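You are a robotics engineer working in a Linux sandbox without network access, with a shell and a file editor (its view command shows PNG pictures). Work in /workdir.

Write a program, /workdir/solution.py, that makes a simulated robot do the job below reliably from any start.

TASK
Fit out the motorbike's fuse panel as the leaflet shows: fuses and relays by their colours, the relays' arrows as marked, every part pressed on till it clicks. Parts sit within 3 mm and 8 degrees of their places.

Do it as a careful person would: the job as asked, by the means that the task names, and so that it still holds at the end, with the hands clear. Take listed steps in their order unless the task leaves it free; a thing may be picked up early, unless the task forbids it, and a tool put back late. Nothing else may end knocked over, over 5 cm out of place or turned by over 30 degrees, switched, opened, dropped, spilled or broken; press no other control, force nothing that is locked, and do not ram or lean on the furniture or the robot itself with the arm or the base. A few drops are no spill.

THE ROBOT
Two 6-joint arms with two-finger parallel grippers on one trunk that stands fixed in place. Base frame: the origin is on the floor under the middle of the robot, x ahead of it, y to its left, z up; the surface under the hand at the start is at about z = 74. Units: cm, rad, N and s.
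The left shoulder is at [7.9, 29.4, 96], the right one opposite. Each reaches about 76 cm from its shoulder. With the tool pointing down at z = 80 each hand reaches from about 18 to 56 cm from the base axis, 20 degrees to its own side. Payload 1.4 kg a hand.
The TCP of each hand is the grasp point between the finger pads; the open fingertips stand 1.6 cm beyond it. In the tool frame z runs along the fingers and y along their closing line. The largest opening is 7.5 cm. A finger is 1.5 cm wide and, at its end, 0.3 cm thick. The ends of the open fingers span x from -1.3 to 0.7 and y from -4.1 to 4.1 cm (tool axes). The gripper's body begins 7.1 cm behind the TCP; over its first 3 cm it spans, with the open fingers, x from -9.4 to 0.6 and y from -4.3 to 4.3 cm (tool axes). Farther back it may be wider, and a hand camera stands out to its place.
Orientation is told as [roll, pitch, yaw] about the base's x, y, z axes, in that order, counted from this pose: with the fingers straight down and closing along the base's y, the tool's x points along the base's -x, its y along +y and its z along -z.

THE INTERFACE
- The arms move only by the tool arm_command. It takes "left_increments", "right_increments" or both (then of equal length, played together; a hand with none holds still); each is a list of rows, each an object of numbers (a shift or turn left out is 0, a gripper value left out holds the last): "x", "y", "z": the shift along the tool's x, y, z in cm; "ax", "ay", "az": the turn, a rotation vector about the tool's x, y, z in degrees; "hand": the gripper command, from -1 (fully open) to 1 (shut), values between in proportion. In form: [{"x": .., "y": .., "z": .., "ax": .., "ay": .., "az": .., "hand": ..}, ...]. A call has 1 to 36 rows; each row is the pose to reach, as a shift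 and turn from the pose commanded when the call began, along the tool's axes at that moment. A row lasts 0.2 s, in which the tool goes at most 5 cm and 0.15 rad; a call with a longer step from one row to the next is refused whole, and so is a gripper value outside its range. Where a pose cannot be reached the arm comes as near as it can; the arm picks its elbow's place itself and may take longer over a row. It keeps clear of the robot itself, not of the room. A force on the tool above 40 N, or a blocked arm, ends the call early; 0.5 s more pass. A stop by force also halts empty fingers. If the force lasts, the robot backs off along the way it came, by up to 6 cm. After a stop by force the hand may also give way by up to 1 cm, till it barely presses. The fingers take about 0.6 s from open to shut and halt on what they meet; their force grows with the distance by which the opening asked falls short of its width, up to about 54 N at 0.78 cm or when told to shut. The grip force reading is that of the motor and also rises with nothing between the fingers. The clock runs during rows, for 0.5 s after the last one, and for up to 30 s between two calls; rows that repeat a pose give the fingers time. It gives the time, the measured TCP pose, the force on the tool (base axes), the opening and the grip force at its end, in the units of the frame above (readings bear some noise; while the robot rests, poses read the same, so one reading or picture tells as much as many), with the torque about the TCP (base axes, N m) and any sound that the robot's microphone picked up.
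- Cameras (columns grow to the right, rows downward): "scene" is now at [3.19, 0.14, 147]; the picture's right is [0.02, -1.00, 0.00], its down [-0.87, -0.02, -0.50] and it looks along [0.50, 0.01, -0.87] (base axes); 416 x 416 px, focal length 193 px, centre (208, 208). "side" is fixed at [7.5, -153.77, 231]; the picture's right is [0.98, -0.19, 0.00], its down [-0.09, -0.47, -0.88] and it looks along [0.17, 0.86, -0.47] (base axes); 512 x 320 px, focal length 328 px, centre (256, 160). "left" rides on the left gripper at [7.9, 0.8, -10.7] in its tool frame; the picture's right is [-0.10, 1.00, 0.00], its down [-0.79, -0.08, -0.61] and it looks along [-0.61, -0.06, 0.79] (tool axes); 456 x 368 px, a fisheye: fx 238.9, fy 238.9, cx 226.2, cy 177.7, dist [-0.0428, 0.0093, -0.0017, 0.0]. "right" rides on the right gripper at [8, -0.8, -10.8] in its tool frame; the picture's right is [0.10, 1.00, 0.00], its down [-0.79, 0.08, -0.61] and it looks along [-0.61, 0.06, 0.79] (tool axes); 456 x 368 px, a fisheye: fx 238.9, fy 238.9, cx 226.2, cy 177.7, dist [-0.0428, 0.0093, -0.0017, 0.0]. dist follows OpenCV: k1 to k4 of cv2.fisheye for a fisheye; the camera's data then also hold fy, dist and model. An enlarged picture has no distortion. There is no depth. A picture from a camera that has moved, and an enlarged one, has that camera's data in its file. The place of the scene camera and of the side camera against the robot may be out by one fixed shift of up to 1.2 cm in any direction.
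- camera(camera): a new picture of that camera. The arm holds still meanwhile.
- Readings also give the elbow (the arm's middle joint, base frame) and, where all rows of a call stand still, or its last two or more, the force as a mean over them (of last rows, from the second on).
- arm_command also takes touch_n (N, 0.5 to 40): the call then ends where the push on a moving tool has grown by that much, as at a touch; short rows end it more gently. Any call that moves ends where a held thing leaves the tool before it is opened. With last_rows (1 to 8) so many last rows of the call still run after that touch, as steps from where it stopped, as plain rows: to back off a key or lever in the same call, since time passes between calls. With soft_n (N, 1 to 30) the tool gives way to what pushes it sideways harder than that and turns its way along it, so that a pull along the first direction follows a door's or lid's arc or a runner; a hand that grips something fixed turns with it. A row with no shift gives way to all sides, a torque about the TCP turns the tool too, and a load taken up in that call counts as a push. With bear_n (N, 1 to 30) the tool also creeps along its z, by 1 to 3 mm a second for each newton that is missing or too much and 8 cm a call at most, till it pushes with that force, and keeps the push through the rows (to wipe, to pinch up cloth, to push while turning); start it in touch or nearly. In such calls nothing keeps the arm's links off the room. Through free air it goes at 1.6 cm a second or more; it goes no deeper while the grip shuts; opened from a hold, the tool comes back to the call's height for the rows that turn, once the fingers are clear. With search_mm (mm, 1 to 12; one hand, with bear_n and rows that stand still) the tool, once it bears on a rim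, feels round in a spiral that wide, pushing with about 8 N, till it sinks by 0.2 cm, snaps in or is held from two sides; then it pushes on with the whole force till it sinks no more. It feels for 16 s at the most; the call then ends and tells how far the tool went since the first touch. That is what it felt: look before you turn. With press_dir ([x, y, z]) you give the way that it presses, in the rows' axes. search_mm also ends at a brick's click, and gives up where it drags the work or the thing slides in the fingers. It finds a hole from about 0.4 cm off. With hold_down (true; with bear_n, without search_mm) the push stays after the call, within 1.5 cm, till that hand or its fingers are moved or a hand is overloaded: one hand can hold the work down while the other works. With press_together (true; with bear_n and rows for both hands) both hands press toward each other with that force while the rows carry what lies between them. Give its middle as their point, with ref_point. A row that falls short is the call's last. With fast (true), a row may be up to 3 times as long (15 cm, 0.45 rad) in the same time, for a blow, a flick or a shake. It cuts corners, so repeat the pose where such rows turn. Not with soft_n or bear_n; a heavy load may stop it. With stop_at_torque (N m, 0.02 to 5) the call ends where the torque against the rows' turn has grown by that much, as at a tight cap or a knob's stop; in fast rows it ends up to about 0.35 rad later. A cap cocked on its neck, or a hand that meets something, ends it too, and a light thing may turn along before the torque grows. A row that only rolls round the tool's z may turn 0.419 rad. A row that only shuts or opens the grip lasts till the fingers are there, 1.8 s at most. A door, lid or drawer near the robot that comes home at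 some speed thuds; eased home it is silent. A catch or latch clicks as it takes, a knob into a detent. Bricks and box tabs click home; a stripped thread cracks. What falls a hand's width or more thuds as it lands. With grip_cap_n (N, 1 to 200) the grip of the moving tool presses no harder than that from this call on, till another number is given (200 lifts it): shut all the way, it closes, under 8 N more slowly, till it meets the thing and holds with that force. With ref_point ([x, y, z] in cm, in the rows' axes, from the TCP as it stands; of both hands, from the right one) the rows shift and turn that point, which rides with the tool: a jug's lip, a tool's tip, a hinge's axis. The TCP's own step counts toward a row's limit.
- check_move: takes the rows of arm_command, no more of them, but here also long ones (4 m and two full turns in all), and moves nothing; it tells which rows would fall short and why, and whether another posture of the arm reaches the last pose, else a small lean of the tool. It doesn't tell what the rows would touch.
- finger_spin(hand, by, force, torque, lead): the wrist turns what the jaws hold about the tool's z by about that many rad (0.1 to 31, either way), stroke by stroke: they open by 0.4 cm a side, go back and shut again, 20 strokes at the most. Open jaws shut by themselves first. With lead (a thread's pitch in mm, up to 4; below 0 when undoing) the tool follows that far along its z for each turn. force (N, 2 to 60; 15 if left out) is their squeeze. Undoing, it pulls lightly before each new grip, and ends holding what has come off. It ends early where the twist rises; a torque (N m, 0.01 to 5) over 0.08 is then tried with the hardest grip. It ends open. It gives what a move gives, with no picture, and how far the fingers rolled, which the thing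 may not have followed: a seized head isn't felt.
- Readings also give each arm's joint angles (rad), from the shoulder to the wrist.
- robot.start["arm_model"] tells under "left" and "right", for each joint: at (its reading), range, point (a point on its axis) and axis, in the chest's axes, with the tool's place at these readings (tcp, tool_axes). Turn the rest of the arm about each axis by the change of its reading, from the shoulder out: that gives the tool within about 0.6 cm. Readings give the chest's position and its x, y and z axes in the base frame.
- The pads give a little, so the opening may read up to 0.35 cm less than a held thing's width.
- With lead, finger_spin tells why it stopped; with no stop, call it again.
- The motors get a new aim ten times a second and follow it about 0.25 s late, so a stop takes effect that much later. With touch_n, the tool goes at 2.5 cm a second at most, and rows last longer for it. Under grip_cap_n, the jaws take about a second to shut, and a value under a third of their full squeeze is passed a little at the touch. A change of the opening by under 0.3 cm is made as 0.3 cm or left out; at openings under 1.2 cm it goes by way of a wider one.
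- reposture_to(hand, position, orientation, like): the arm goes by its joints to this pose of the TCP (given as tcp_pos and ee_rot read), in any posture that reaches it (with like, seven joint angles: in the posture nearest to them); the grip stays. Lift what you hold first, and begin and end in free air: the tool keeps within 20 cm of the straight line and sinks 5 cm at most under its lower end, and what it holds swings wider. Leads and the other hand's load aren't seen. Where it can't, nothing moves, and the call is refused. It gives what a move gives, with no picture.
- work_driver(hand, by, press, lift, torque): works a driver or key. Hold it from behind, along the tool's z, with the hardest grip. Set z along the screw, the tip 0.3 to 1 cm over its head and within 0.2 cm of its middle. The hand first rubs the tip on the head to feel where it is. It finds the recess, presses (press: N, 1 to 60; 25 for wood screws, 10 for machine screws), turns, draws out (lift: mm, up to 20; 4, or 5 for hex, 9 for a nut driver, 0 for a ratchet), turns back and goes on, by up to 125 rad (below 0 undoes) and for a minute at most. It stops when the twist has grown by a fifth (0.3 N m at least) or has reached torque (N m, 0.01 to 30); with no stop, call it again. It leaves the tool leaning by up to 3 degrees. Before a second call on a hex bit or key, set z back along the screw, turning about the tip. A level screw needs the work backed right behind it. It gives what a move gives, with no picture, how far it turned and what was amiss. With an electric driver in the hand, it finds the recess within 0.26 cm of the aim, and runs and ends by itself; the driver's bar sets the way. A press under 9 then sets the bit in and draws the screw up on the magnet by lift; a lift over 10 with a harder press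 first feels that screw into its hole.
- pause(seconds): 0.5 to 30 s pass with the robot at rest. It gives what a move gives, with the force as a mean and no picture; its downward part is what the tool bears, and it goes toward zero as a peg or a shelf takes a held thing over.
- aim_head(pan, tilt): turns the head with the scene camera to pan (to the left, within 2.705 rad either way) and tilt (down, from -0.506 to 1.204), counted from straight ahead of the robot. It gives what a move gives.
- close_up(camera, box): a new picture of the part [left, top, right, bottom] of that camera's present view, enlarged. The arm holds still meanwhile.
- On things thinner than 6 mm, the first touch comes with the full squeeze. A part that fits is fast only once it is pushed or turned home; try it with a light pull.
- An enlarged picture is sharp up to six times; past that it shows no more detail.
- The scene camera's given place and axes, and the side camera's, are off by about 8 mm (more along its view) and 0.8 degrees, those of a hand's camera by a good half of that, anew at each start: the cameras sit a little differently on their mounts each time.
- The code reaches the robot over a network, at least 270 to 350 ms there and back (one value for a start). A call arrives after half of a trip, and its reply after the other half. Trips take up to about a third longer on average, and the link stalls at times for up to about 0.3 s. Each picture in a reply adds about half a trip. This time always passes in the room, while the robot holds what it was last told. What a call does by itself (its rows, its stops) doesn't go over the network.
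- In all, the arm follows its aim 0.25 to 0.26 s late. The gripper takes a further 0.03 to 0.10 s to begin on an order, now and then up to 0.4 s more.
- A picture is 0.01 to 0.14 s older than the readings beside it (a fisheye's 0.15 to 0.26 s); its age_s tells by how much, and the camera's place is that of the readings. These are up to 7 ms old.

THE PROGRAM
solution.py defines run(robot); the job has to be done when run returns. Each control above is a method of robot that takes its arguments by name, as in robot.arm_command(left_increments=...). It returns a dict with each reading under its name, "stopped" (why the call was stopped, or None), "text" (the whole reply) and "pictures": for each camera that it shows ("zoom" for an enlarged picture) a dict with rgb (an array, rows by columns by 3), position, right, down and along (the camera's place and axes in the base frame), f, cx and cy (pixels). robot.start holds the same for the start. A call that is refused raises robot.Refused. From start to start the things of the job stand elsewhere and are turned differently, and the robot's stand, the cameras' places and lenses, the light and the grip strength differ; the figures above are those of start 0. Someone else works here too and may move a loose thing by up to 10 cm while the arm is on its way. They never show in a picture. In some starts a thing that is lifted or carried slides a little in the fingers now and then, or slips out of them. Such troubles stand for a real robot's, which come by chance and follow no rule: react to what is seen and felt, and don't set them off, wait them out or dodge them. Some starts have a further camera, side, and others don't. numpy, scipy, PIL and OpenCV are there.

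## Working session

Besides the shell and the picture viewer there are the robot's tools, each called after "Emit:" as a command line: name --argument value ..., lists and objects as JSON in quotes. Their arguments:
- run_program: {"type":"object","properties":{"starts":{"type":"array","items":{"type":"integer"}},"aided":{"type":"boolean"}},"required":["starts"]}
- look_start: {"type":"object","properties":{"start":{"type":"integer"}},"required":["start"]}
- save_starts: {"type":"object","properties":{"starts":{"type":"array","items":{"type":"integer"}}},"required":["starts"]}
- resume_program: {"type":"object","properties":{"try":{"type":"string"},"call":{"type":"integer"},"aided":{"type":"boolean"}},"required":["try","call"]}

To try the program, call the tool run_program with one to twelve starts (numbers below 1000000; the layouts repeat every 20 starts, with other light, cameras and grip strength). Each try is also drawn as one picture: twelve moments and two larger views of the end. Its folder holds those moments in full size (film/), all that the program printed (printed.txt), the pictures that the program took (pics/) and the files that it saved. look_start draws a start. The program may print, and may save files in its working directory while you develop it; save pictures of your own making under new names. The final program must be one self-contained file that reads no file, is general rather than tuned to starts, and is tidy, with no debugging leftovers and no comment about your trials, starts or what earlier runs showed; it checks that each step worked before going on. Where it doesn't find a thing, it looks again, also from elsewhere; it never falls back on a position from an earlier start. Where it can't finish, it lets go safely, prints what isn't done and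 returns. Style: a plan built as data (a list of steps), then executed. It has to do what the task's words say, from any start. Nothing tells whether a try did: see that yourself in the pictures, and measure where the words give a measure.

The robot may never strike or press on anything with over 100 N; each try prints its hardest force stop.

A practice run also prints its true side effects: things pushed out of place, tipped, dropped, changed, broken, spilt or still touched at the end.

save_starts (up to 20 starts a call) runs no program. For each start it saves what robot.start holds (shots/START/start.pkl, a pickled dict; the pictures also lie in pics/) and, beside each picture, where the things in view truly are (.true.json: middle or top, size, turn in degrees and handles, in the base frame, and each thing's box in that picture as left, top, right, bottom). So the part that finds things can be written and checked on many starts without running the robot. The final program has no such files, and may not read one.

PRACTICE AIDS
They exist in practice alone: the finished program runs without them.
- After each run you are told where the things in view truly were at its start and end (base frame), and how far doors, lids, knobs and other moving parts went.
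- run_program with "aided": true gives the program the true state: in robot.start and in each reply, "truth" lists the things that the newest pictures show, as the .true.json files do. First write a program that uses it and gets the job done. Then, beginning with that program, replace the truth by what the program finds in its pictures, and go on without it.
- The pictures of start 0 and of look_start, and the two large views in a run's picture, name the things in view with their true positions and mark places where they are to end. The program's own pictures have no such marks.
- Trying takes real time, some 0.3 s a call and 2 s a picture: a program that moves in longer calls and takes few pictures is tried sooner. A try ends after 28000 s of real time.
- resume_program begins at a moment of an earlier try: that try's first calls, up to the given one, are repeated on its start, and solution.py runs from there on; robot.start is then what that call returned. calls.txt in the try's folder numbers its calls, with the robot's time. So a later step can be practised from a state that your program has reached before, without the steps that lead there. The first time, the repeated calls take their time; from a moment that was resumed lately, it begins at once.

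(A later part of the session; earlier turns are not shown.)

```bash
cd /workdir && ls && wc -l src/* && cat build.py ed.py hooks.py && cat src/a_geom.py src/b_shape.py
```

```text
__pycache__
build.py
cover0.txt
dev.py
e1.py
ed.py
hooks.py
kin.py
lastpics.py
lg.sh
lib.py
mont.py
mv.py
offline.py
p_fric.py
p_fric2.py
pics
picsat.py
presses.py
runs
shots
solution.py
src
start0
t_all.py
t_cal.py
t_cal2.py
t_can.py
t_can2.py
t_can3.py
t_fing.py
t_fing2.py
t_fuse.py
t_panel.py
t_parts.py
t_plan.py
t_real.py
t_seen.py
t_survey.py
t_two.py
t_why.py
t_z.py
truth.py
vis.py
x_cal.py
x_fric.py
x_order.py
x_phys.py
x_press.py
x_see.py
x_spike.py
x_t.py
x_tip.py
    91 src/a_geom.py
   116 src/b_shape.py
   267 src/c_vision.py
   114 src/d_models.py
   247 src/e_arm.py
   161 src/f_parts.py
   144 src/g_bench.py
   244 src/h_survey.py
   212 src/i_plan.py
   325 src/j_skills.py
    29 src/k_run.py
  1950 total
"""build.py [final] [extra.py]: concatenate src/*.py into solution.py (dev: with debug lines and hooks)"""
import sys,glob,re
final='final' in sys.argv[1:]
extra=[a for a in sys.argv[1:] if a.endswith('.py')]
text=''.join(open(f).read() for f in sorted(glob.glob('/workdir/src/*.py')))
if final:
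    text='\n'.join(l for l in text.split('\n') if not l.endswith('# dbg')).rstrip()+'\n'
    open('/workdir/solution.py','w').write(text)
else:
    text+='\n'+open('/workdir/hooks.py').read()
    open('/workdir/lib.py','w').write(text)
    for e in extra: text+='\n'+open(e).read()
    open('/workdir/solution.py','w').write(text)
print(len(text.split('\n')),'lines')
def sub(p,a,b,n=1):
    p='/workdir/'+(p if '.' in p else [f for f in ('src/'+x for x in __import__('os').listdir('/workdir/src')) if f.startswith('src/'+p+'_')][0])
    s=open(p).read(); assert s.count(a)>=1,(p,a); open(p,'w').write(s.replace(a,b) if n==0 else s.replace(a,b,n))
def between(p,a,b,new):
    p='/workdir/'+(p if '.' in p else [f for f in ('src/'+x for x in __import__('os').listdir('/workdir/src')) if f.startswith('src/'+p+'_')][0])
    s=open(p).read(); i=s.index(a); j=s.index(b,i) if b else len(s); open(p,'w').write(s[:i]+new+s[j:])
# ======== dev hooks
import pickle, time, os, sys
np.set_printoptions(precision=2, suppress=True, linewidth=170)
VERBOSE=False; _T0=time.time(); _N=[0]; _LINK=[None]
def deg(T): return untwist(T)*[1,1,1,57.3,57.3,57.3]
def log(*a):
    L=_LINK[0]
    a=[round(float(x),2) if isinstance(x,(float,np.floating)) else x for x in a]
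    print('[%4.0f %3d t%4.0f]'%(time.time()-_T0,getattr(L,'n',0),L.readings.get('t',0) if L else 0),*a,flush=True,file=sys.stdout if os.getcwd()=='/workdir' else open('log.txt','a'))
def draw(v,things,scale=1.0,gamma=0.7,spacing=5):
    im=(255*(np.clip(v.rgb[...,::-1],0,255)/255.)**gamma).astype(np.uint8); im=cv2.resize(im,None,fx=scale,fy=scale,interpolation=cv2.INTER_CUBIC)
    for sh,TT in things:
        o=Outline(v,sh,TT,spacing)
        if len(o.u)<1: continue
        o.measure(5); s=o.match(np.zeros(len(o.u)),1.5)[2]
        for u,k in zip(o.u,s): cv2.circle(im,tuple(int(round(((a+.5)*scale-.5)*8)) for a in u),7,(0,255,0) if k>.35 else (255,0,255),-1,cv2.LINE_AA,3)
    return im
def show(tag,v,*things,**more):
    _N[0]+=1; name='d%03d_%s'%(_N[0],tag.replace(' ','_'))
    if _LINK[0] is None or os.getcwd()=='/workdir': return
    im=draw(v,things); cv2.putText(im,name,(2,12),0,0.45,(0,255,255),1); cv2.imwrite(name+'.jpg',im)
    pk=lambda L:[(s.solids,T) for s,T in L]
    pickle.dump(dict(rgb=np.clip(v.rgb+.5,0,255).astype(np.uint8),f=v.f,c=v.c,camera=v.camera,screens=pk(v.screens),things=pk(things),**more),open(name+'.pkl','wb'))
def unshow(f):
    d=pickle.load(open(f,'rb')); v=View.__new__(View); up=lambda L:[(Shape(s),T) for s,T in L]
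    v.rgb=d['rgb'].astype(np.float32); v.f=d['f']; v.c=d['c']; v.camera=d['camera']; v.screens=up(d['screens']); v.size=np.array(v.rgb.shape[1::-1]); v.d=d
    return v,up(d['things'])
_init,_call=Link.__init__,Link.call
def _i(self,robot): _init(self,robot); _LINK[0]=self; self.n=0
def _c(self,control,**k):
    self.n+=1; r=_call(self,control,**k)
    if r.get('stopped'): log('STOPPED',r['stopped'])
    extra=[l for l in r['text'].split('\n') if not re.match(r'(t:|left_|right_|chest|head pan|stops so far|stopped in|(left|right) joints allow)',l)]
    if extra and control!='close_up': log('TEXT',control,' | '.join(extra)[:400])
    return r
import re
Link.__init__,Link.call=_i,_c

def _pack(o):
    import io
    class P(pickle.Pickler):
        def persistent_id(s,x):
            if _LINK[0] is not None and x is _LINK[0].robot: return 'robot'
            if x is PANEL: return 'PANEL'
            if isinstance(x,type) and x.__name__ in('Shape','Arm','Link','Bench','Part','Belief','View','Planner','Surveyor','Grasps','Fitter') : return x.__name__
    f=io.BytesIO(); P(f).dump(o); return f.getvalue()
def checkpoint(o,tag):
    if os.getcwd()=='/workdir': return
    open('ck_%03d_%s.pkl'%(_LINK[0].n,tag.replace(' ','_')),'wb').write(_pack(o)); log('checkpoint',tag)
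def restore(path,robot=None):
    class U(pickle.Unpickler):
        def persistent_load(s,x): return robot if x=='robot' else globals()[x]
    o=U(open(path,'rb')).load(); _LINK[0]=o.link
    if not hasattr(o.link,'sizes'): o.link.sizes=dict(scene=np.array([416,416]),left=np.array([456,368]),right=np.array([456,368]))
    return o
def true_parts(b,s):
    sys.path.insert(0,'/workdir'); from truth import truth
    T=truth(s%20); P=np.array([*np.array(T['fuse stand']['centre'][:2])+(14.3,-11.6),74])
    return {k:dict(t,at=np.array(t['centre'])-P) for k,t in T.items()}
def start_number(): return int(re.search(r'start(\d+)',os.getcwd()).group(1))

def dev_run(b,steps):
    import traceback
    if 'STEPS' in globals(): b,steps=STEPS(b,steps)
    for what,skill,args in steps:
        log('=====',what)
        try: skill(b,*args)
        except Trouble as t:
            log('FAILED',what,t); print('FAILED',what,t)
            if skill is not Fitter.fit: return
            try: b.let_go()
            except Trouble as t: log('FAILED let go',t); return
        except Exception: log('CRASH',traceback.format_exc()); print('CRASH',what); return
        if what=='calibrate the right arm': checkpoint(b,'cal')
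    b.let_go(); log('END')
"""Fit out a motorbike's fuse panel with two arms.

Every part is found by fitting its shape to the edges in camera pictures. One hand picks it up as it lies, the
hands pass it on until one holds it from above, and that hand presses it home. Lengths are in cm. The world frame
is the panel's: its middle on the table, x away from the robot, z up. A part's frame is at the middle of its
underside as fitted.
"""
import contextlib
import copy
import itertools

import cv2
import numpy as np
from numpy.linalg import inv, norm
from scipy.optimize import least_squares
from scipy.spatial.transform import Rotation

EX, EY, EZ = np.eye(3)


class Trouble(Exception):
    """A step did not turn out as planned."""


# ---------------------------------------------------------------- poses

def unit(v):
    v = np.asarray(v, float)
    return v / (norm(v, axis=-1, keepdims=True) + 1e-12)


def rot(v):
    v = np.array(v, float)
    return Rotation.from_rotvec(v.reshape(-1, 3)).as_matrix().reshape(v.shape[:-1] + (3, 3))


def pose(R=np.eye(3), p=(0, 0, 0)):
    T = np.zeros(np.broadcast_shapes(np.shape(R)[:-2], np.shape(p)[:-1]) + (4, 4))
    T[..., :3, :3], T[..., :3, 3], T[..., 3, 3] = R, p, 1
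    return T


def shift(p):
    return pose(p=p)


def turn(axis, degrees):
    return pose(rot(np.radians(degrees)[..., None] * np.asarray(axis)))


def twist(x):
    return pose(rot(x[..., 3:]), x[..., :3])


def untwist(T):
    angles = Rotation.from_matrix(T[..., :3, :3].reshape(-1, 3, 3)).as_rotvec()
    return np.concatenate([T[..., :3, 3], angles.reshape(T.shape[:-2] + (3,))], -1)


def apply(T, X):
    X = np.asarray(X)
    if X.ndim == 1:
        return T[..., :3, :3] @ X + T[..., :3, 3]
    return X @ np.swapaxes(T[..., :3, :3], -1, -2) + T[..., None, :3, 3]


def degrees_between(A, B):
    return np.degrees(norm(untwist(inv(A) @ B)[..., 3:], axis=-1))


def adjoint(T):
    R = T[:3, :3]
    return np.block([[R, np.cross(T[:3, 3], R.T).T], [np.zeros((3, 3)), R]])


def spread(cm, degrees, frame=np.eye(4)):
    """Covariance of a pose from standard deviations along the axes of a frame that is given in the pose's own."""
    A = adjoint(frame) * np.r_[np.broadcast_to(cm, 3), np.radians(np.broadcast_to(degrees, 3))]
    return A @ A.T


def smooth(x, lo, hi):
    t = np.clip((x - lo) / (hi - lo), 0, 1)
    return t * t * (3 - 2 * t)


def shortfall(value, least, enough):
    """A cost that is endless under the least value and nothing from enough on."""
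    return np.where(value < least, np.inf, np.clip((enough - value) / (enough - least), 0, 1) ** 2)


# ---------------------------------------------------------------- shapes

# name: (direction of its hue in degrees, rank of its brightness)
PAINTS = {'any': (None, 0), 'blue': (248, 0), 'red': (32, 0), 'green': (166, 0), 'yellow': (78, 0),
          'orange': (54, 0), 'brass': (66, 0), 'wood': (56, 0), 'white': (None, 4), 'grey': (None, 3),
          'dark': (None, 2), 'black': (None, 1), 'metal': (None, 0), 'hidden': (None, 0)}
PAINT = {name: i for i, name in enumerate(PAINTS)}
HUE = np.array([(0, 0) if hue is None else rot(np.radians(hue) * EZ)[:2, 0] for hue, _ in PAINTS.values()])
VIVID = [PAINT[name] for name in ('blue', 'red', 'green', 'yellow', 'orange')]
RANK = np.array([rank for _, rank in PAINTS.values()])
SQUARE = np.array([(-1, -1), (1, -1), (1, 1), (-1, 1)])


def circle(r, n=24):
    return r * turn(EZ, np.arange(n) * 360 / n)[:, :2, 0]


def level(outline, z):
    return np.c_[outline, np.full(len(outline), z)]


def loft(lower, upper, paint, radius=0.0, weight=1.0):
    """A convex solid between two outlines, with the radius of its edges and how much they count in a fit."""
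    return np.array([lower, upper], float), paint, radius, weight


def prism(outline, z0, z1, paint, at=(0, 0, 0), axes='xyz', **more):
    order = [axes.index(a) for a in 'xyz']
    return loft(*(level(outline, z)[:, order] + at for z in (z0, z1)), paint, **more)


def box(at, size, paint, **more):
    return prism(SQUARE * size[:2] / 2, -size[2] / 2, size[2] / 2, paint, at, **more)


def collar(outer, inner, height, paint, at):
    return [prism([outer[i - 1], outer[i], inner[i], inner[i - 1]], 0, height, paint, at) for i in range(len(outer))]


class Shape:
    """A union of convex solids with their planes and edges."""

    def __init__(self, solids):
        self.solids, self.planes, edges = solids, [], []
        for k, (ends, *_) in enumerate(solids):
            lo, hi = ends
            n, mid = len(lo), ends.mean((0, 1))
            lo2, hi2 = np.roll(ends, -1, 1)
            N = np.vstack([np.cross(lo2 + hi2 - lo - hi, hi + hi2 - lo - lo2),
                           np.cross(lo - lo[0], lo2 - lo[0]).sum(0), np.cross(hi - hi[0], hi2 - hi[0]).sum(0)])
            P = np.vstack([(lo + hi + lo2 + hi2) / 4, lo.mean(0), hi.mean(0)])
            N = unit(N) * np.sign(((P - mid) * N).sum(1))[:, None]
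            self.planes.append((N, (N * P).sum(1)))
            for i in range(n):
                edges += [(*lo[i], *lo2[i], *N[i], *N[n], k), (*hi[i], *hi2[i], *N[i], *N[n + 1], k),
                          (*lo[i], *hi[i], *N[i], *N[(i - 1) % n], k)]
        edges = np.array(edges)
        self.a, self.b, self.n1, self.n2 = (edges[:, i:i + 3] for i in (0, 3, 6, 9))
        self.owner = edges[:, 12].astype(int)
        self.paint = np.array([PAINT[s[1]] for s in solids])
        self.radius, self.weight = np.array([s[2:] for s in solids], float).T
        self.points = np.vstack([s[0].reshape(-1, 3) for s in solids])
        self.low, self.high = self.points.min(0), self.points.max(0)
        self.middle, self.span = (self.low + self.high) / 2, norm(self.high - self.low) / 2
        self.centres = np.array([s[0].mean((0, 1)) for s in solids])
        self.spans = np.array([norm(s[0] - c, axis=-1).max() for s, c in zip(solids, self.centres)])

    def joined(self, other, T):
        return Shape(self.solids + [(apply(T, ends), *rest) for ends, *rest in other.solids])

    def cast(self, eye, rays):
        """Distance, solid and face normal that each unit ray meets first."""
        depth, solid, normal = np.full(len(rays), np.inf), np.full(len(rays), -1), np.zeros((len(rays), 3))
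        to = self.centres - eye
        near = (to ** 2).sum(1) - np.maximum(rays @ to.T, 0) ** 2 < self.spans ** 2
        for k in np.flatnonzero(near.any(0)):
            i = np.flatnonzero(near[:, k])
            N, d = self.planes[k]
            slope = rays[i] @ N.T
            t = (d - N @ eye) / np.where(np.abs(slope) < 1e-9, 1e-9, slope)
            enter = np.where(slope <= -1e-9, t, -np.inf)
            face, first = enter.argmax(1), enter.max(1)
            hit = (first < np.where(slope > -1e-9, t, np.inf).min(1)) & (first > 0) & (first < depth[i])
            depth[i[hit]], solid[i[hit]], normal[i[hit]] = first[hit], k, N[face[hit]]
        return depth, solid, normal

    def gap(self, X, limit):
        """How far points keep from the shape at the least, told up to a limit for each."""
        gap = np.array(limit, float)
        outside = np.maximum(np.abs(X - self.middle) - (self.high - self.low) / 2, 0)
        near = np.flatnonzero(norm(outside, axis=1) < gap)
        if len(near):
            for (N, d), centre, span in zip(self.planes, self.centres, self.spans):
                i = near[norm(X[near] - centre, axis=1) < span + gap[near]]
                gap[i] = np.minimum(gap[i], (X[i] @ N.T - d).max(1))
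        return gap


def clearance(balls, radii, things, limit=3.0):
    """The least gap between each set of balls and some things, which are pairs of a shape and its pose."""
    X = balls.reshape(-1, 3)
    gap = np.broadcast_to(radii + limit, balls.shape[:-1]).ravel()
    for shape, T in things:
        gap = shape.gap(apply(inv(T), X), gap)
    return (gap.reshape(balls.shape[:-1]) - radii).min(-1)


def blocked(eye, rays, depth, things):
    """Which lines of sight end on one of the things before their depth."""
    out = np.zeros(len(rays), bool)
    for shape, T in things:
        M = inv(T)
        out |= shape.cast(apply(M, eye), rays @ M[:3, :3].T)[0] < depth
    return out
```

```bash
cd /workdir && cat src/c_vision.py src/d_models.py
```

```text
# ---------------------------------------------------------------- fitting shapes to pictures

def chroma(rgb):
    r, g, b = rgb[..., 0], rgb[..., 1], rgb[..., 2]
    return np.stack([r - g, (r + g) / 2 - b], -1) / (r + g + b + 25)[..., None]


def likeness(rgb, paint):
    """How much colours look like a paint that has a hue."""
    c = chroma(rgb)
    strength = (c * HUE[paint]).sum(-1)
    return smooth(strength, 0.02, 0.12) * smooth(strength / (norm(c, axis=-1) + 1e-6), 0.7, 0.9)


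def rate(inside, outside, step, inner, outer):
    """How well a step between two colours fits an edge between two paints, from 0 to 1."""
    rating = step ** 2 / (step ** 2 + (5 + 0.045 * (inside + outside).mean(-1)) ** 2)
    for paint, own, other in ((inner, inside, outside), (outer, outside, inside)):
        hue = HUE[paint]
        stronger = smooth(((chroma(own) - chroma(other)) * hue).sum(-1), 0, 0.08)
        vivid = likeness(own, paint) * np.where(inner != outer, stronger, 1)
        plain = 1 - 0.9 * smooth(norm(chroma(own), axis=-1), 0.14, 0.3)
        rating = rating * np.where(hue.any(-1), vivid, np.where(paint > 0, plain, 1))
    sign = np.sign(RANK[inner] - RANK[outer]) * (RANK[inner] * RANK[outer] > 0)
    return rating * np.where(sign * (inside - outside).sum(-1) < 0, 0.1, 1)


class View:
    """An undistorted picture, its camera's pose, and the things that may hide others in it."""

    def __init__(self, picture, camera, gains=1.0):
        self.rgb = cv2.GaussianBlur((picture['rgb'] * gains).astype(np.float32), (0, 0), 0.7)
        self.f, self.c = picture['f'], np.array([picture['cx'], picture['cy']]) - 0.5
        self.camera, self.screens = camera, []
        self.size = np.array(self.rgb.shape[1::-1])

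    def but(self, **changes):
        other = copy.copy(self)
        vars(other).update(changes)
        return other

    def seen_from(self, T):
        """The same view with its poses told in another frame."""
        M = inv(T)
        return self.but(camera=M @ self.camera, screens=[(shape, M @ S) for shape, S in self.screens])

    def pixel(self, X):
        return X[..., :2] / np.maximum(X[..., 2:], 1e-3) * self.f + self.c

    def project(self, X):
        return self.pixel(apply(inv(self.camera), X))

    def ray(self, u):
        return unit(np.concatenate([(u - self.c) / self.f, np.ones(np.shape(u)[:-1] + (1,))], -1))

    def scale(self, X):
        return self.f / apply(inv(self.camera), X)[2]

    def sample(self, u):
        u = u.astype(np.float32).reshape(len(u), -1, 2)
        return cv2.remap(self.rgb, u[..., 0], u[..., 1], cv2.INTER_LINEAR, borderMode=cv2.BORDER_REPLICATE)

    def crop(self, X, half, size):
        """The part within half (cm) of a point, as a square picture of that size."""
        scale = size / (2 * half * self.scale(X))
        corner = self.project(X) - (size - 1) / 2 / scale
        rgb = cv2.GaussianBlur(self.rgb, (0, 0), 0.35 / scale) if scale < 0.7 else self.rgb
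        rgb = cv2.warpAffine(rgb, np.c_[np.eye(2), -corner] * scale, (size, size), borderMode=cv2.BORDER_REPLICATE)
        return self.but(rgb=rgb, f=self.f * scale, c=(self.c - corner) * scale, size=np.array([size, size]))

    def hidden(self, u, depth):
        return blocked(self.camera[:3, 3], self.ray(u) @ self.camera[:3, :3].T, depth, self.screens)

    def patches(self, shape, T, count=48):
        """Colour, solid and place of the shape's visible surface at a grid of pixels."""
        M = inv(T) @ self.camera
        u = np.clip(self.project(apply(T, shape.points)), 0, self.size - 1)
        u = np.stack(np.meshgrid(*np.linspace(u.min(0), u.max(0), count).T), -1).reshape(-1, 2)
        rays = self.ray(u) @ M[:3, :3].T
        depth, solid, _ = shape.cast(M[:3, 3], rays)
        seen = (solid >= 0) & ~self.hidden(u, depth - 0.05)
        return self.sample(u)[seen, 0], solid[seen], M[:3, 3] + rays[seen] * depth[seen, None]


class Outline:
    """Points on those edges of a shape that a view should show."""

    def __init__(self, view, s, T, spacing):
        M = inv(view.camera) @ T
        eye = inv(M)[:3, 3]
        f1, f2 = (((eye - s.a) * n).sum(1) > 0 for n in (s.n1, s.n2))
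        A, B = apply(M, s.a), apply(M, s.b)
        length = np.minimum(norm(view.pixel(A) - view.pixel(B), axis=1), 3000)
        bend = (s.n1 * s.n2).sum(1)
        use = ((f1 != f2) | (f1 & (bend < 0.8))) & (length > 1.5) & (np.minimum(A[:, 2], B[:, 2]) > 1)
        count = np.where(use & (s.weight[s.owner] > 0), np.ceil(length / spacing), 0).astype(int)
        e = np.repeat(np.arange(len(count)), count)
        t = (np.arange(len(e)) - np.repeat(np.cumsum(count) - count, count) + 0.5) / count[e]
        X = s.a[e] + t[:, None] * (s.b - s.a)[e]
        along, outward = unit(s.b - s.a)[e], (s.n1 + s.n2)[e]
        side = unit(np.cross(along, X - eye))
        side *= np.where((side * outward).sum(1) < 0, -1, 1)[:, None]
        rounding = np.where((f1 != f2)[e, None], side, unit(outward)) - outward / (1.01 + bend)[e, None]
        u, depth = view.pixel(apply(M, X)), norm(X - eye, axis=1)
        n = unit(view.pixel(apply(M, X + 0.01 * along)) - u) @ [[0, 1], [-1, 0]]
        n *= np.where(((view.pixel(apply(M, X + 0.01 * side)) - u) * n).sum(1) < 0, -1, 1)[:, None]
        keep = np.flatnonzero(((u > 3) & (u < view.size - 4)).all(1))
        keep = keep[s.cast(eye, unit(X[keep] - eye))[0] > depth[keep] - 0.03]
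        for pixels in (-4, 4):
            keep = keep[~view.hidden(u[keep] + pixels * n[keep], depth[keep] - 0.02)]
        (_, k0, m0), (_, k1, m1) = (s.cast(eye, view.ray(u[keep] + k * n[keep]) @ M[:3, :3]) for k in (-1.2, 1.2))
        p0, p1 = (np.where(k < 0, 0, s.paint[k]) for k in (k0, k1))
        real = ((p0 != p1) | ((m0 * m1).sum(1) < 0.8)) & (p0 != PAINT['hidden']) & (p1 != PAINT['hidden'])
        keep = keep[real]
        self.view, self.n, self.inner, self.outer = view, n[keep], p0[real], p1[real]
        self.edge, self.t = e[keep], t[keep]  # dbg
        self.X = (X + s.radius[s.owner[e], None] * rounding)[keep]
        self.u = view.pixel(apply(M, self.X))
        share = np.minimum(length / np.maximum(count, 1) / spacing, 1) * s.weight[s.owner]
        self.weight = share[e[keep]] * np.where(self.inner == self.outer, 0.4, 1)

    def measure(self, reach):
        """Rate every offset along the normals as the place of the edge."""
        line = self.u[:, None] + np.arange(-reach - 3, reach + 4.0)[:, None] * self.n[:, None]
        tangent = (self.n @ [[0, 1], [-1, 0]])[:, None]
        rgb = sum(self.view.sample(line + k * tangent) for k in (-1.5, 0, 1.5)) / 3
        step = norm(rgb[:, 2:] - rgb[:, :-2], axis=2)
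        before, here, after = step[:, 1:-3], step[:, 2:-2], step[:, 3:-1]
        fraction = np.clip((after - before) / (2 * (2 * here - before - after) + 1e-6), -0.5, 0.5)
        self.offsets = np.arange(-reach, reach + 1.0) + fraction
        inside, outside = (rgb[:, :-6] + rgb[:, 1:-5]) / 2, (rgb[:, 5:-1] + rgb[:, 6:]) / 2
        peak = (here >= before) & (here > after) & ((line > 1) & (line < self.view.size - 2)).all(2)[:, 3:-3]
        self.rating = peak * rate(inside, outside, here, self.inner[:, None], self.outer[:, None])

    def match(self, moved, blur):
        """Where each edge lies if it is expected so many pixels on, how sure that is, and its best rating."""
        w = self.rating * np.exp(-0.5 * ((self.offsets - moved[:, None]) / blur) ** 2)
        total = w.sum(1)
        return (w * self.offsets).sum(1) / (total + 1e-9), total / (total + 0.25), w.max(1)

    def slopes(self, T):
        """How far the points have moved along their normals at a pose, and how that changes with the pose."""
        M = inv(self.view.camera) @ T
        X = apply(M, self.X)
        g = self.view.f / X[:, 2:] * np.c_[self.n, -(self.n * X[:, :2]).sum(1) / X[:, 2]] @ M[:3, :3]
        return ((self.view.pixel(X) - self.u) * self.n).sum(1), np.c_[g, np.cross(self.X, g)]


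class Fit:
    """The pose of a shape that best explains the edges in a view, given a prior pose with its covariance."""

    def __init__(self, view, shape, prior, cov, reach, start=None, spacing=7):
        T, info = prior if start is None else start, inv(cov)
        self.T, self.info, self.score, self.length = prior, info, 0.0, 0.0
        for r in [r for r in (reach, reach / 2.2) if r > 6] + [6, 4]:
            o = Outline(view, shape, T, spacing)
            if len(o.u) < 4:
                return
            o.measure(int(r * 1.3) + 1)
            for blur in np.geomspace(r / 1.7, max(r / 4.5, 1.0), 6):
                moved, J = o.slopes(T)
                place, sure, _ = o.match(moved, blur)
                w = sure * o.weight * spacing / 14 / blur ** 2
                H = info + (J.T * w) @ J
                T = T @ twist(1.25 * np.linalg.solve(H, info @ untwist(inv(T) @ prior) + J.T @ (w * (place - moved))))
        self.T, self.info, self.length = T, H, o.weight.sum() * spacing
        self.score = o.match(o.slopes(T)[0], 1.5)[2] @ o.weight * spacing / (self.length + 20)


def best_fit(view, shape, prior, cov, radius, **more):
    """A fit that starts from several places across the line of sight, up to a radius (cm) from the prior."""
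    pixels = radius * view.scale(apply(prior, shape.middle))
    starts = [(0, 0), *circle(0.65 * radius, 6)] if pixels > 16 else [(0, 0)]
    reach = min(max(pixels, 8), 14 + pixels / 5)
    fits = [Fit(view, shape, prior, cov, reach, shift(view.camera[:3, :2] @ s) @ prior, **more) for s in starts]
    return max(fits, key=lambda fit: fit.score)


def candidates(view, shape, poses, radius, count, pixels=56):
    """The best of some poses that share about one place, with their scores, each slid to where it fits."""
    half = 1.15 * shape.span + radius
    size = int(half * pixels / shape.span)
    small = view.crop(apply(poses[0], shape.middle), half, size)
    slide = int(radius * size / half / 2)
    grid = np.mgrid[:size, :size][::-1].transpose(1, 2, 0)
    ways, maps, found = circle(1, 16), {}, []

    def evidence(inner, outer, way):
        if (inner, outer, way) not in maps:
            a, b, c, d = (small.sample(grid + k * ways[way]) for k in (-2, -1, 1, 2))
            step = norm(c - b, axis=-1)
            across = norm(small.sample(grid + ways[way - 4]) - small.sample(grid - ways[way - 4]), axis=-1)
            m = (rate(a, d, 0.7 * step, inner, outer) * smooth(step / (across + 1), 1.0, 2.2)).astype(np.float32)
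            m = 0.4 * m + 0.4 * cv2.dilate(m, np.ones((3, 3))) + 0.2 * cv2.dilate(m, np.ones((5, 5)))
            maps[inner, outer, way] = np.pad(m, slide)
        return maps[inner, outer, way]

    for T in poses:
        o = Outline(small, shape, T, 4)
        way = np.round(np.arctan2(o.n[:, 1], o.n[:, 0]) * 8 / np.pi).astype(int) % 16
        total = np.zeros((2 * slide + 1, 2 * slide + 1), np.float32)
        for (x, y), w, *edge in zip(np.round(o.u).astype(int), o.weight, o.inner, o.outer, way):
            total += w * evidence(*edge)[y:y + 2 * slide + 1, x:x + 2 * slide + 1]
        y, x = np.unravel_index(total.argmax(), total.shape)
        X = apply(inv(small.camera) @ T, shape.middle)
        old, new = (small.camera[:3, :3] @ small.ray(small.pixel(X) + d) for d in ((0, 0), (x - slide, y - slide)))
        moved = norm(X) * (new * old[2] / new[2] - old) if old[2] < -0.3 else norm(X) * (new - old)
        found.append((total.max() / (o.weight.sum() + 15), shift(moved) @ T))
    return sorted(found, key=lambda f: -f[0])[:count]


def agreement(view, shape, T):
    """How well the colours inside a shape's outline at a pose are its own, from 0 to 1."""
    rgb, solid, _ = view.patches(shape, T)
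    paint, main = shape.paint[solid], shape.paint[0]
    rgb, paint = rgb[paint != PAINT['hidden']], paint[paint != PAINT['hidden']]
    if len(rgb) < 20 or main in VIVID and VIVID[np.argmax(HUE[VIVID] @ chroma(rgb[paint == main]).sum(0))] != main:
        return 0.0
    light = smooth(rgb.mean(1), 45, 90)
    plain = 1 - smooth(norm(chroma(rgb), axis=1), 0.1, 0.22)
    plain *= np.select([paint == PAINT['black'], paint == PAINT['white']], [1 - light, light], 1)
    return np.average(np.where(HUE[paint].any(1), likeness(rgb, paint), plain), weights=np.bincount(paint)[paint] ** -0.5)


def recognise(view, shape, guesses, doubt):
    """The score and pose of the best fit that starts from one of some candidates."""
    fits = [Fit(view, shape, T, doubt, min(0.3 * shape.span, 1.0) * view.scale(apply(T, shape.middle)))
            for _, T in guesses]
    return max([(fit.score * agreement(view, shape, fit.T), fit.T) for fit in fits], key=lambda f: f[0], default=(0, None))


class Belief:
    """A pose with its covariance."""

    def __init__(self, T, cov):
        self.T, self.cov = T, cov

    def moved(self, left=np.eye(4), right=np.eye(4), more=0.0):
        A = adjoint(inv(right))
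        return Belief(left @ self.T @ right, A @ self.cov @ A.T + more)

    def inverse(self):
        A = adjoint(self.T)
        return Belief(inv(self.T), A @ self.cov @ A.T)

    def after(self, view, shape, radius, cm=0.02, degrees=0.3, start=None):
        """The belief once a view is taken in whose camera may be out by so much, and how well the shape fitted."""
        middle = apply(self.T, shape.middle)
        sight = middle - view.camera[:3, 3]
        axes = Rotation.align_vectors([sight @ self.T[:3, :3]], [EZ])[0].as_matrix()
        depth = np.hypot(cm, norm(sight) * (0.02 if shape.paint[0] == PAINT['metal'] else 0.012) / np.sqrt(shape.span))
        S = self.cov + spread((cm, cm, depth), degrees, pose(axes, shape.middle))
        fit = best_fit(view, shape, self.T, S, radius) if start is None else Fit(view, shape, self.T, S, 12, start)
        K = self.cov @ inv(S)
        return Belief(self.T @ twist(K @ untwist(inv(self.T) @ fit.T)), self.cov - K @ (S - inv(fit.info)) @ K.T), fit


def consensus(views, shape, T):
    """How well one pose near T can explain all of some views, and the belief that they give together."""
    centre = shift(shape.middle)
    belief = Belief(T, spread(0.6, 5, centre))
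    for k, view in enumerate(views):
        belief = belief.after(view, shape, 0.7 if k else 0.2, 0.08)[0]
    scores = [recognise(view, shape, [(0, belief.T)], spread(0.08, 0.6, centre))[0] for view in views]
    return np.mean(scores) * smooth(apply(belief.T, shape.points)[:, 2].min(), -0.9, -0.3), belief


# ---------------------------------------------------------------- the panel, the parts and the gripper

PLATE, TOP = 0.82, 3.64
RELAY_Y = {'white': 7.03, 'blue': 0.41}
FUSE_Y = {'yellow': 0.64, 'green': 3.04, 'red': 5.44, 'blue': 7.84}
FLASHER_AT, IGNITION_AT, BLOCK_AT = (3.61, -6.39, TOP), (-3.6, -6.41, TOP), (-3.605, 4.235, TOP)
BLOCK_HEIGHT = 0.806


def panel_shape():
    solids = [prism(SQUARE * (7.77, 11.7), 0, PLATE, 'dark', weight=0.5),
              prism(SQUARE * (6.45, 9.97), PLATE, TOP, 'dark', weight=0.3),
              prism(SQUARE * (1.385, 5.106), 0, BLOCK_HEIGHT, 'grey', BLOCK_AT),
              box((8.95, -8.7, 1.06), (2.1, 3.1, 2.12), 'white', weight=0),
              box((8.0, -4.3, 1.1), (3.0, 5.8, 2.2), 'hidden', weight=0)]
    for colour, y in RELAY_Y.items():
        solids += collar(SQUARE * 1.753, SQUARE * 1.466, 1.25, colour, (3.6, y, TOP))
        solids.append(prism([(0.63, 0), (1.55, -0.58), (1.55, 0.58)], 0, 0.01, 'white', (0, y, TOP)))
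    solids += collar(circle(1.84, 20), circle(1.64, 20), 1.36, 'grey', FLASHER_AT)
    solids += collar(SQUARE * (0.944, 1.642), SQUARE * (0.694, 1.369), 1.25, 'red', IGNITION_AT)
    for colour, y in FUSE_Y.items():
        solids.append(box((-1.366, y, TOP), (0.72, 1.62, 0.02), colour))
        solids.append(box((BLOCK_AT[0], y, TOP + BLOCK_HEIGHT), (1.74, 0.38, 0.01), 'black'))
    return Shape(solids)


def blade(at, axes, width, length, paint):
    w = width / 2
    outline = [(-w, 0), (-w, 0.13 - length), (0.13 - w, -length), (w - 0.13, -length), (w, 0.13 - length), (w, 0)]
    return prism(outline, -0.04, 0.04, paint, at, axes, weight=0.7)


def relay_shape(colour):
    blades = [((0.85, 0, 0), 'yzx'), ((-0.815, 0, 0), 'xzy'), ((0, 0.85, 0), 'xzy'), ((0, -0.85, 0), 'xzy')]
    return Shape([box((0, 0, 1.65), (2.8, 2.8, 2.7), colour, radius=0.08),
                  box((0, 0, 0.15), (2.86, 2.86, 0.3), 'black'),
                  prism(ARROW, 3.0, 3.01, 'white' if colour == 'blue' else 'black')]
                 + [blade(at, axes, 0.635, 1.12, 'brass') for at, axes in blades])


def fuse_shape(colour):
    return Shape([box((0, 0, 0.54), (1.85, 0.5, 1.08), colour, radius=0.04),
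                  box((0, 0, 1.165), (1.91, 0.54, 0.17), colour, radius=0.03)]
                 + [blade((x, 0, 0), 'xzy', 0.52, 0.65, 'metal') for x in (-0.467, 0.467)])


def flasher_shape():
    rings = [level(circle(r), z) for r, z in ((1.4, 0), (1.5, 0.1), (1.5, 3.3), (1.2, 3.6))]
    return Shape([loft(rings[i], rings[i + 1], 'metal') for i in (1, 0, 2)]
                 + [box((0, 0, 3.6), (0.2, 2.0, 0.02), 'black', weight=2)]
                 + [blade((0, y, 0), 'xzy', 0.63, 1.1, 'brass') for y in (-0.5, 0.5)])


def ignition_shape():
    return Shape([box((0, 0, 1.8), (2.42, 5.6, 3.6), 'red', radius=0.15),
                  box((0, 0, -0.61), (1.22, 2.64, 1.22), 'white', radius=0.08)]
                 + [box((x, 0, 1.86), (0.02, 4.44, 1.83), 'white') for x in (-1.21, 1.21)])


def lid_shape():
    return Shape([box((0, 0, 1.2), (3.45, 10.9, 2.4), 'metal', weight=0.6)]
                 + [box((x, 0, 2.4), (0.9, 3.0, 0.02), 'grey', weight=2) for x in (-1.2, 1.2)])


ARROW = np.array([(-0.85, 0), (0.5, -0.9), (0.5, 0.9)])
PANEL = panel_shape()
STAND = Shape([box((0, 0, 1.25), (14, 6, 2.5), 'wood')])
LEAFLET = Shape([loft(*(level(SQUARE * (0.25, 21.5) + (0.25 + 0.554 * z, 0), z) for z in (0, 27.4)), 'hidden')])

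# What else stands around the panel: its shape, and the middle and radius of the region in which to look for it.
FIXTURES = {'board': (Shape([box((0, 0, 0.6), (20, 18, 1.2), 'wood'), box((0, 0, 3.9), (19, 16.4, 5.4), 'hidden', weight=0)]),
                      (14.5, 36), 8),
            'fuse stand': (Shape([box((0, 0, 1), (4.4, 17, 2), 'wood'), box((0, 0, 2.62), (1.9, 0.54, 1.25), 'orange')]),
                           (-14.3, 11.6), 11),
            'relay stand': (STAND, (0, 18), 11),
            'flasher stand': (STAND, (0, -18), 11)}

# A finger's sections along the tool's z: z, x from, x to, and its inner and outer face beyond half the opening.
FINGER = np.array([(1.59, -0.682, 0.526, 0.005, 0.298), (-1.053, -2.956, 0.594, 0.076, 0.726),
                   (-3.94, -5.464, 0.628, 0.258, 1.908), (-6.2, -9.4, 0.65, 0.26, 2.15)])
TIP = FINGER[0, 0]


def fingers_shape(width, play=0.0):
    """The fingers at an opening, or the room that they sweep as each opens by play."""
    solids = []
    for side in (1, -1):
        rings = np.array([[(x, side * (width / 2 + y), z) for x, y in ((a, i), (b, i), (b, o + play), (a, o + play))]
                          for z, a, b, i, o in FINGER])
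        root = rings[2:] + np.array([(-0.3, -0.1, 0.3), (0.1, -0.1, 0.3), (0.1, 0.1, 0.3), (-0.3, 0.1, 0.3)]) * (1, side, 1)
        solids += [loft(*rings[k:k + 2], 'dark', radius=0.04) for k in (0, 1)] + [loft(*root, 'hidden', weight=0)]
    return Shape(solids)


def finger_section(z):
    return (np.interp(-z, -FINGER[:, 0], FINGER[:, k]) for k in range(1, 5))


def hand_balls(width, play=0.0, spare=0.0):
    """Rows of x, y, z and radius that stand for the gripper: points on its fingers and balls in its body."""
    levels = TIP - np.array([0, 0.25, 0.5, 0.8, 1.1, 1.5, 2, 2.6, 3.3, 4, 4.7, 5.4, 6.5, 7.6])
    points = [(x, side * (width / 2 + y), z, 0) for z, a, b, inner, outer in zip(levels, *finger_section(levels))
              for side in (1, -1) for y, count in ((inner, 2 + (z == TIP)), (outer + play, 3 + (z < -1)))
              for x in np.linspace(a, b, count)]
    return np.vstack([points, WRIST_BALLS + (0, 0, 0, spare)])


WRIST = Shape([box((-4.35, 0, -8.5), (10.3, 10, 4), 'hidden'), box((9.1, 0, -12.3), (3.2, 4.6, 3.2), 'hidden'),
               prism(circle(3.2, 8), -20, -10, 'hidden', (-4.4, 0, 0)), box((3.5, 0, -13.5), (10, 3, 2), 'hidden')])
WRIST_BALLS = np.array([(x, y, z, 1.2) for x in np.linspace(-8.5, -0.2, 4) for y in (-4, -1.3, 1.3, 4) for z in (-7.5, -9.6)]
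                       + [(-4.4, 0, z, 3.4) for z in (-12.5, -16.6)] + [(x, 0, -13.5, 1.5) for x in (1, 3.5, 6)]
                       + [(9.1, y, -12.3, 1.9) for y in (-0.9, 0.9)])
```

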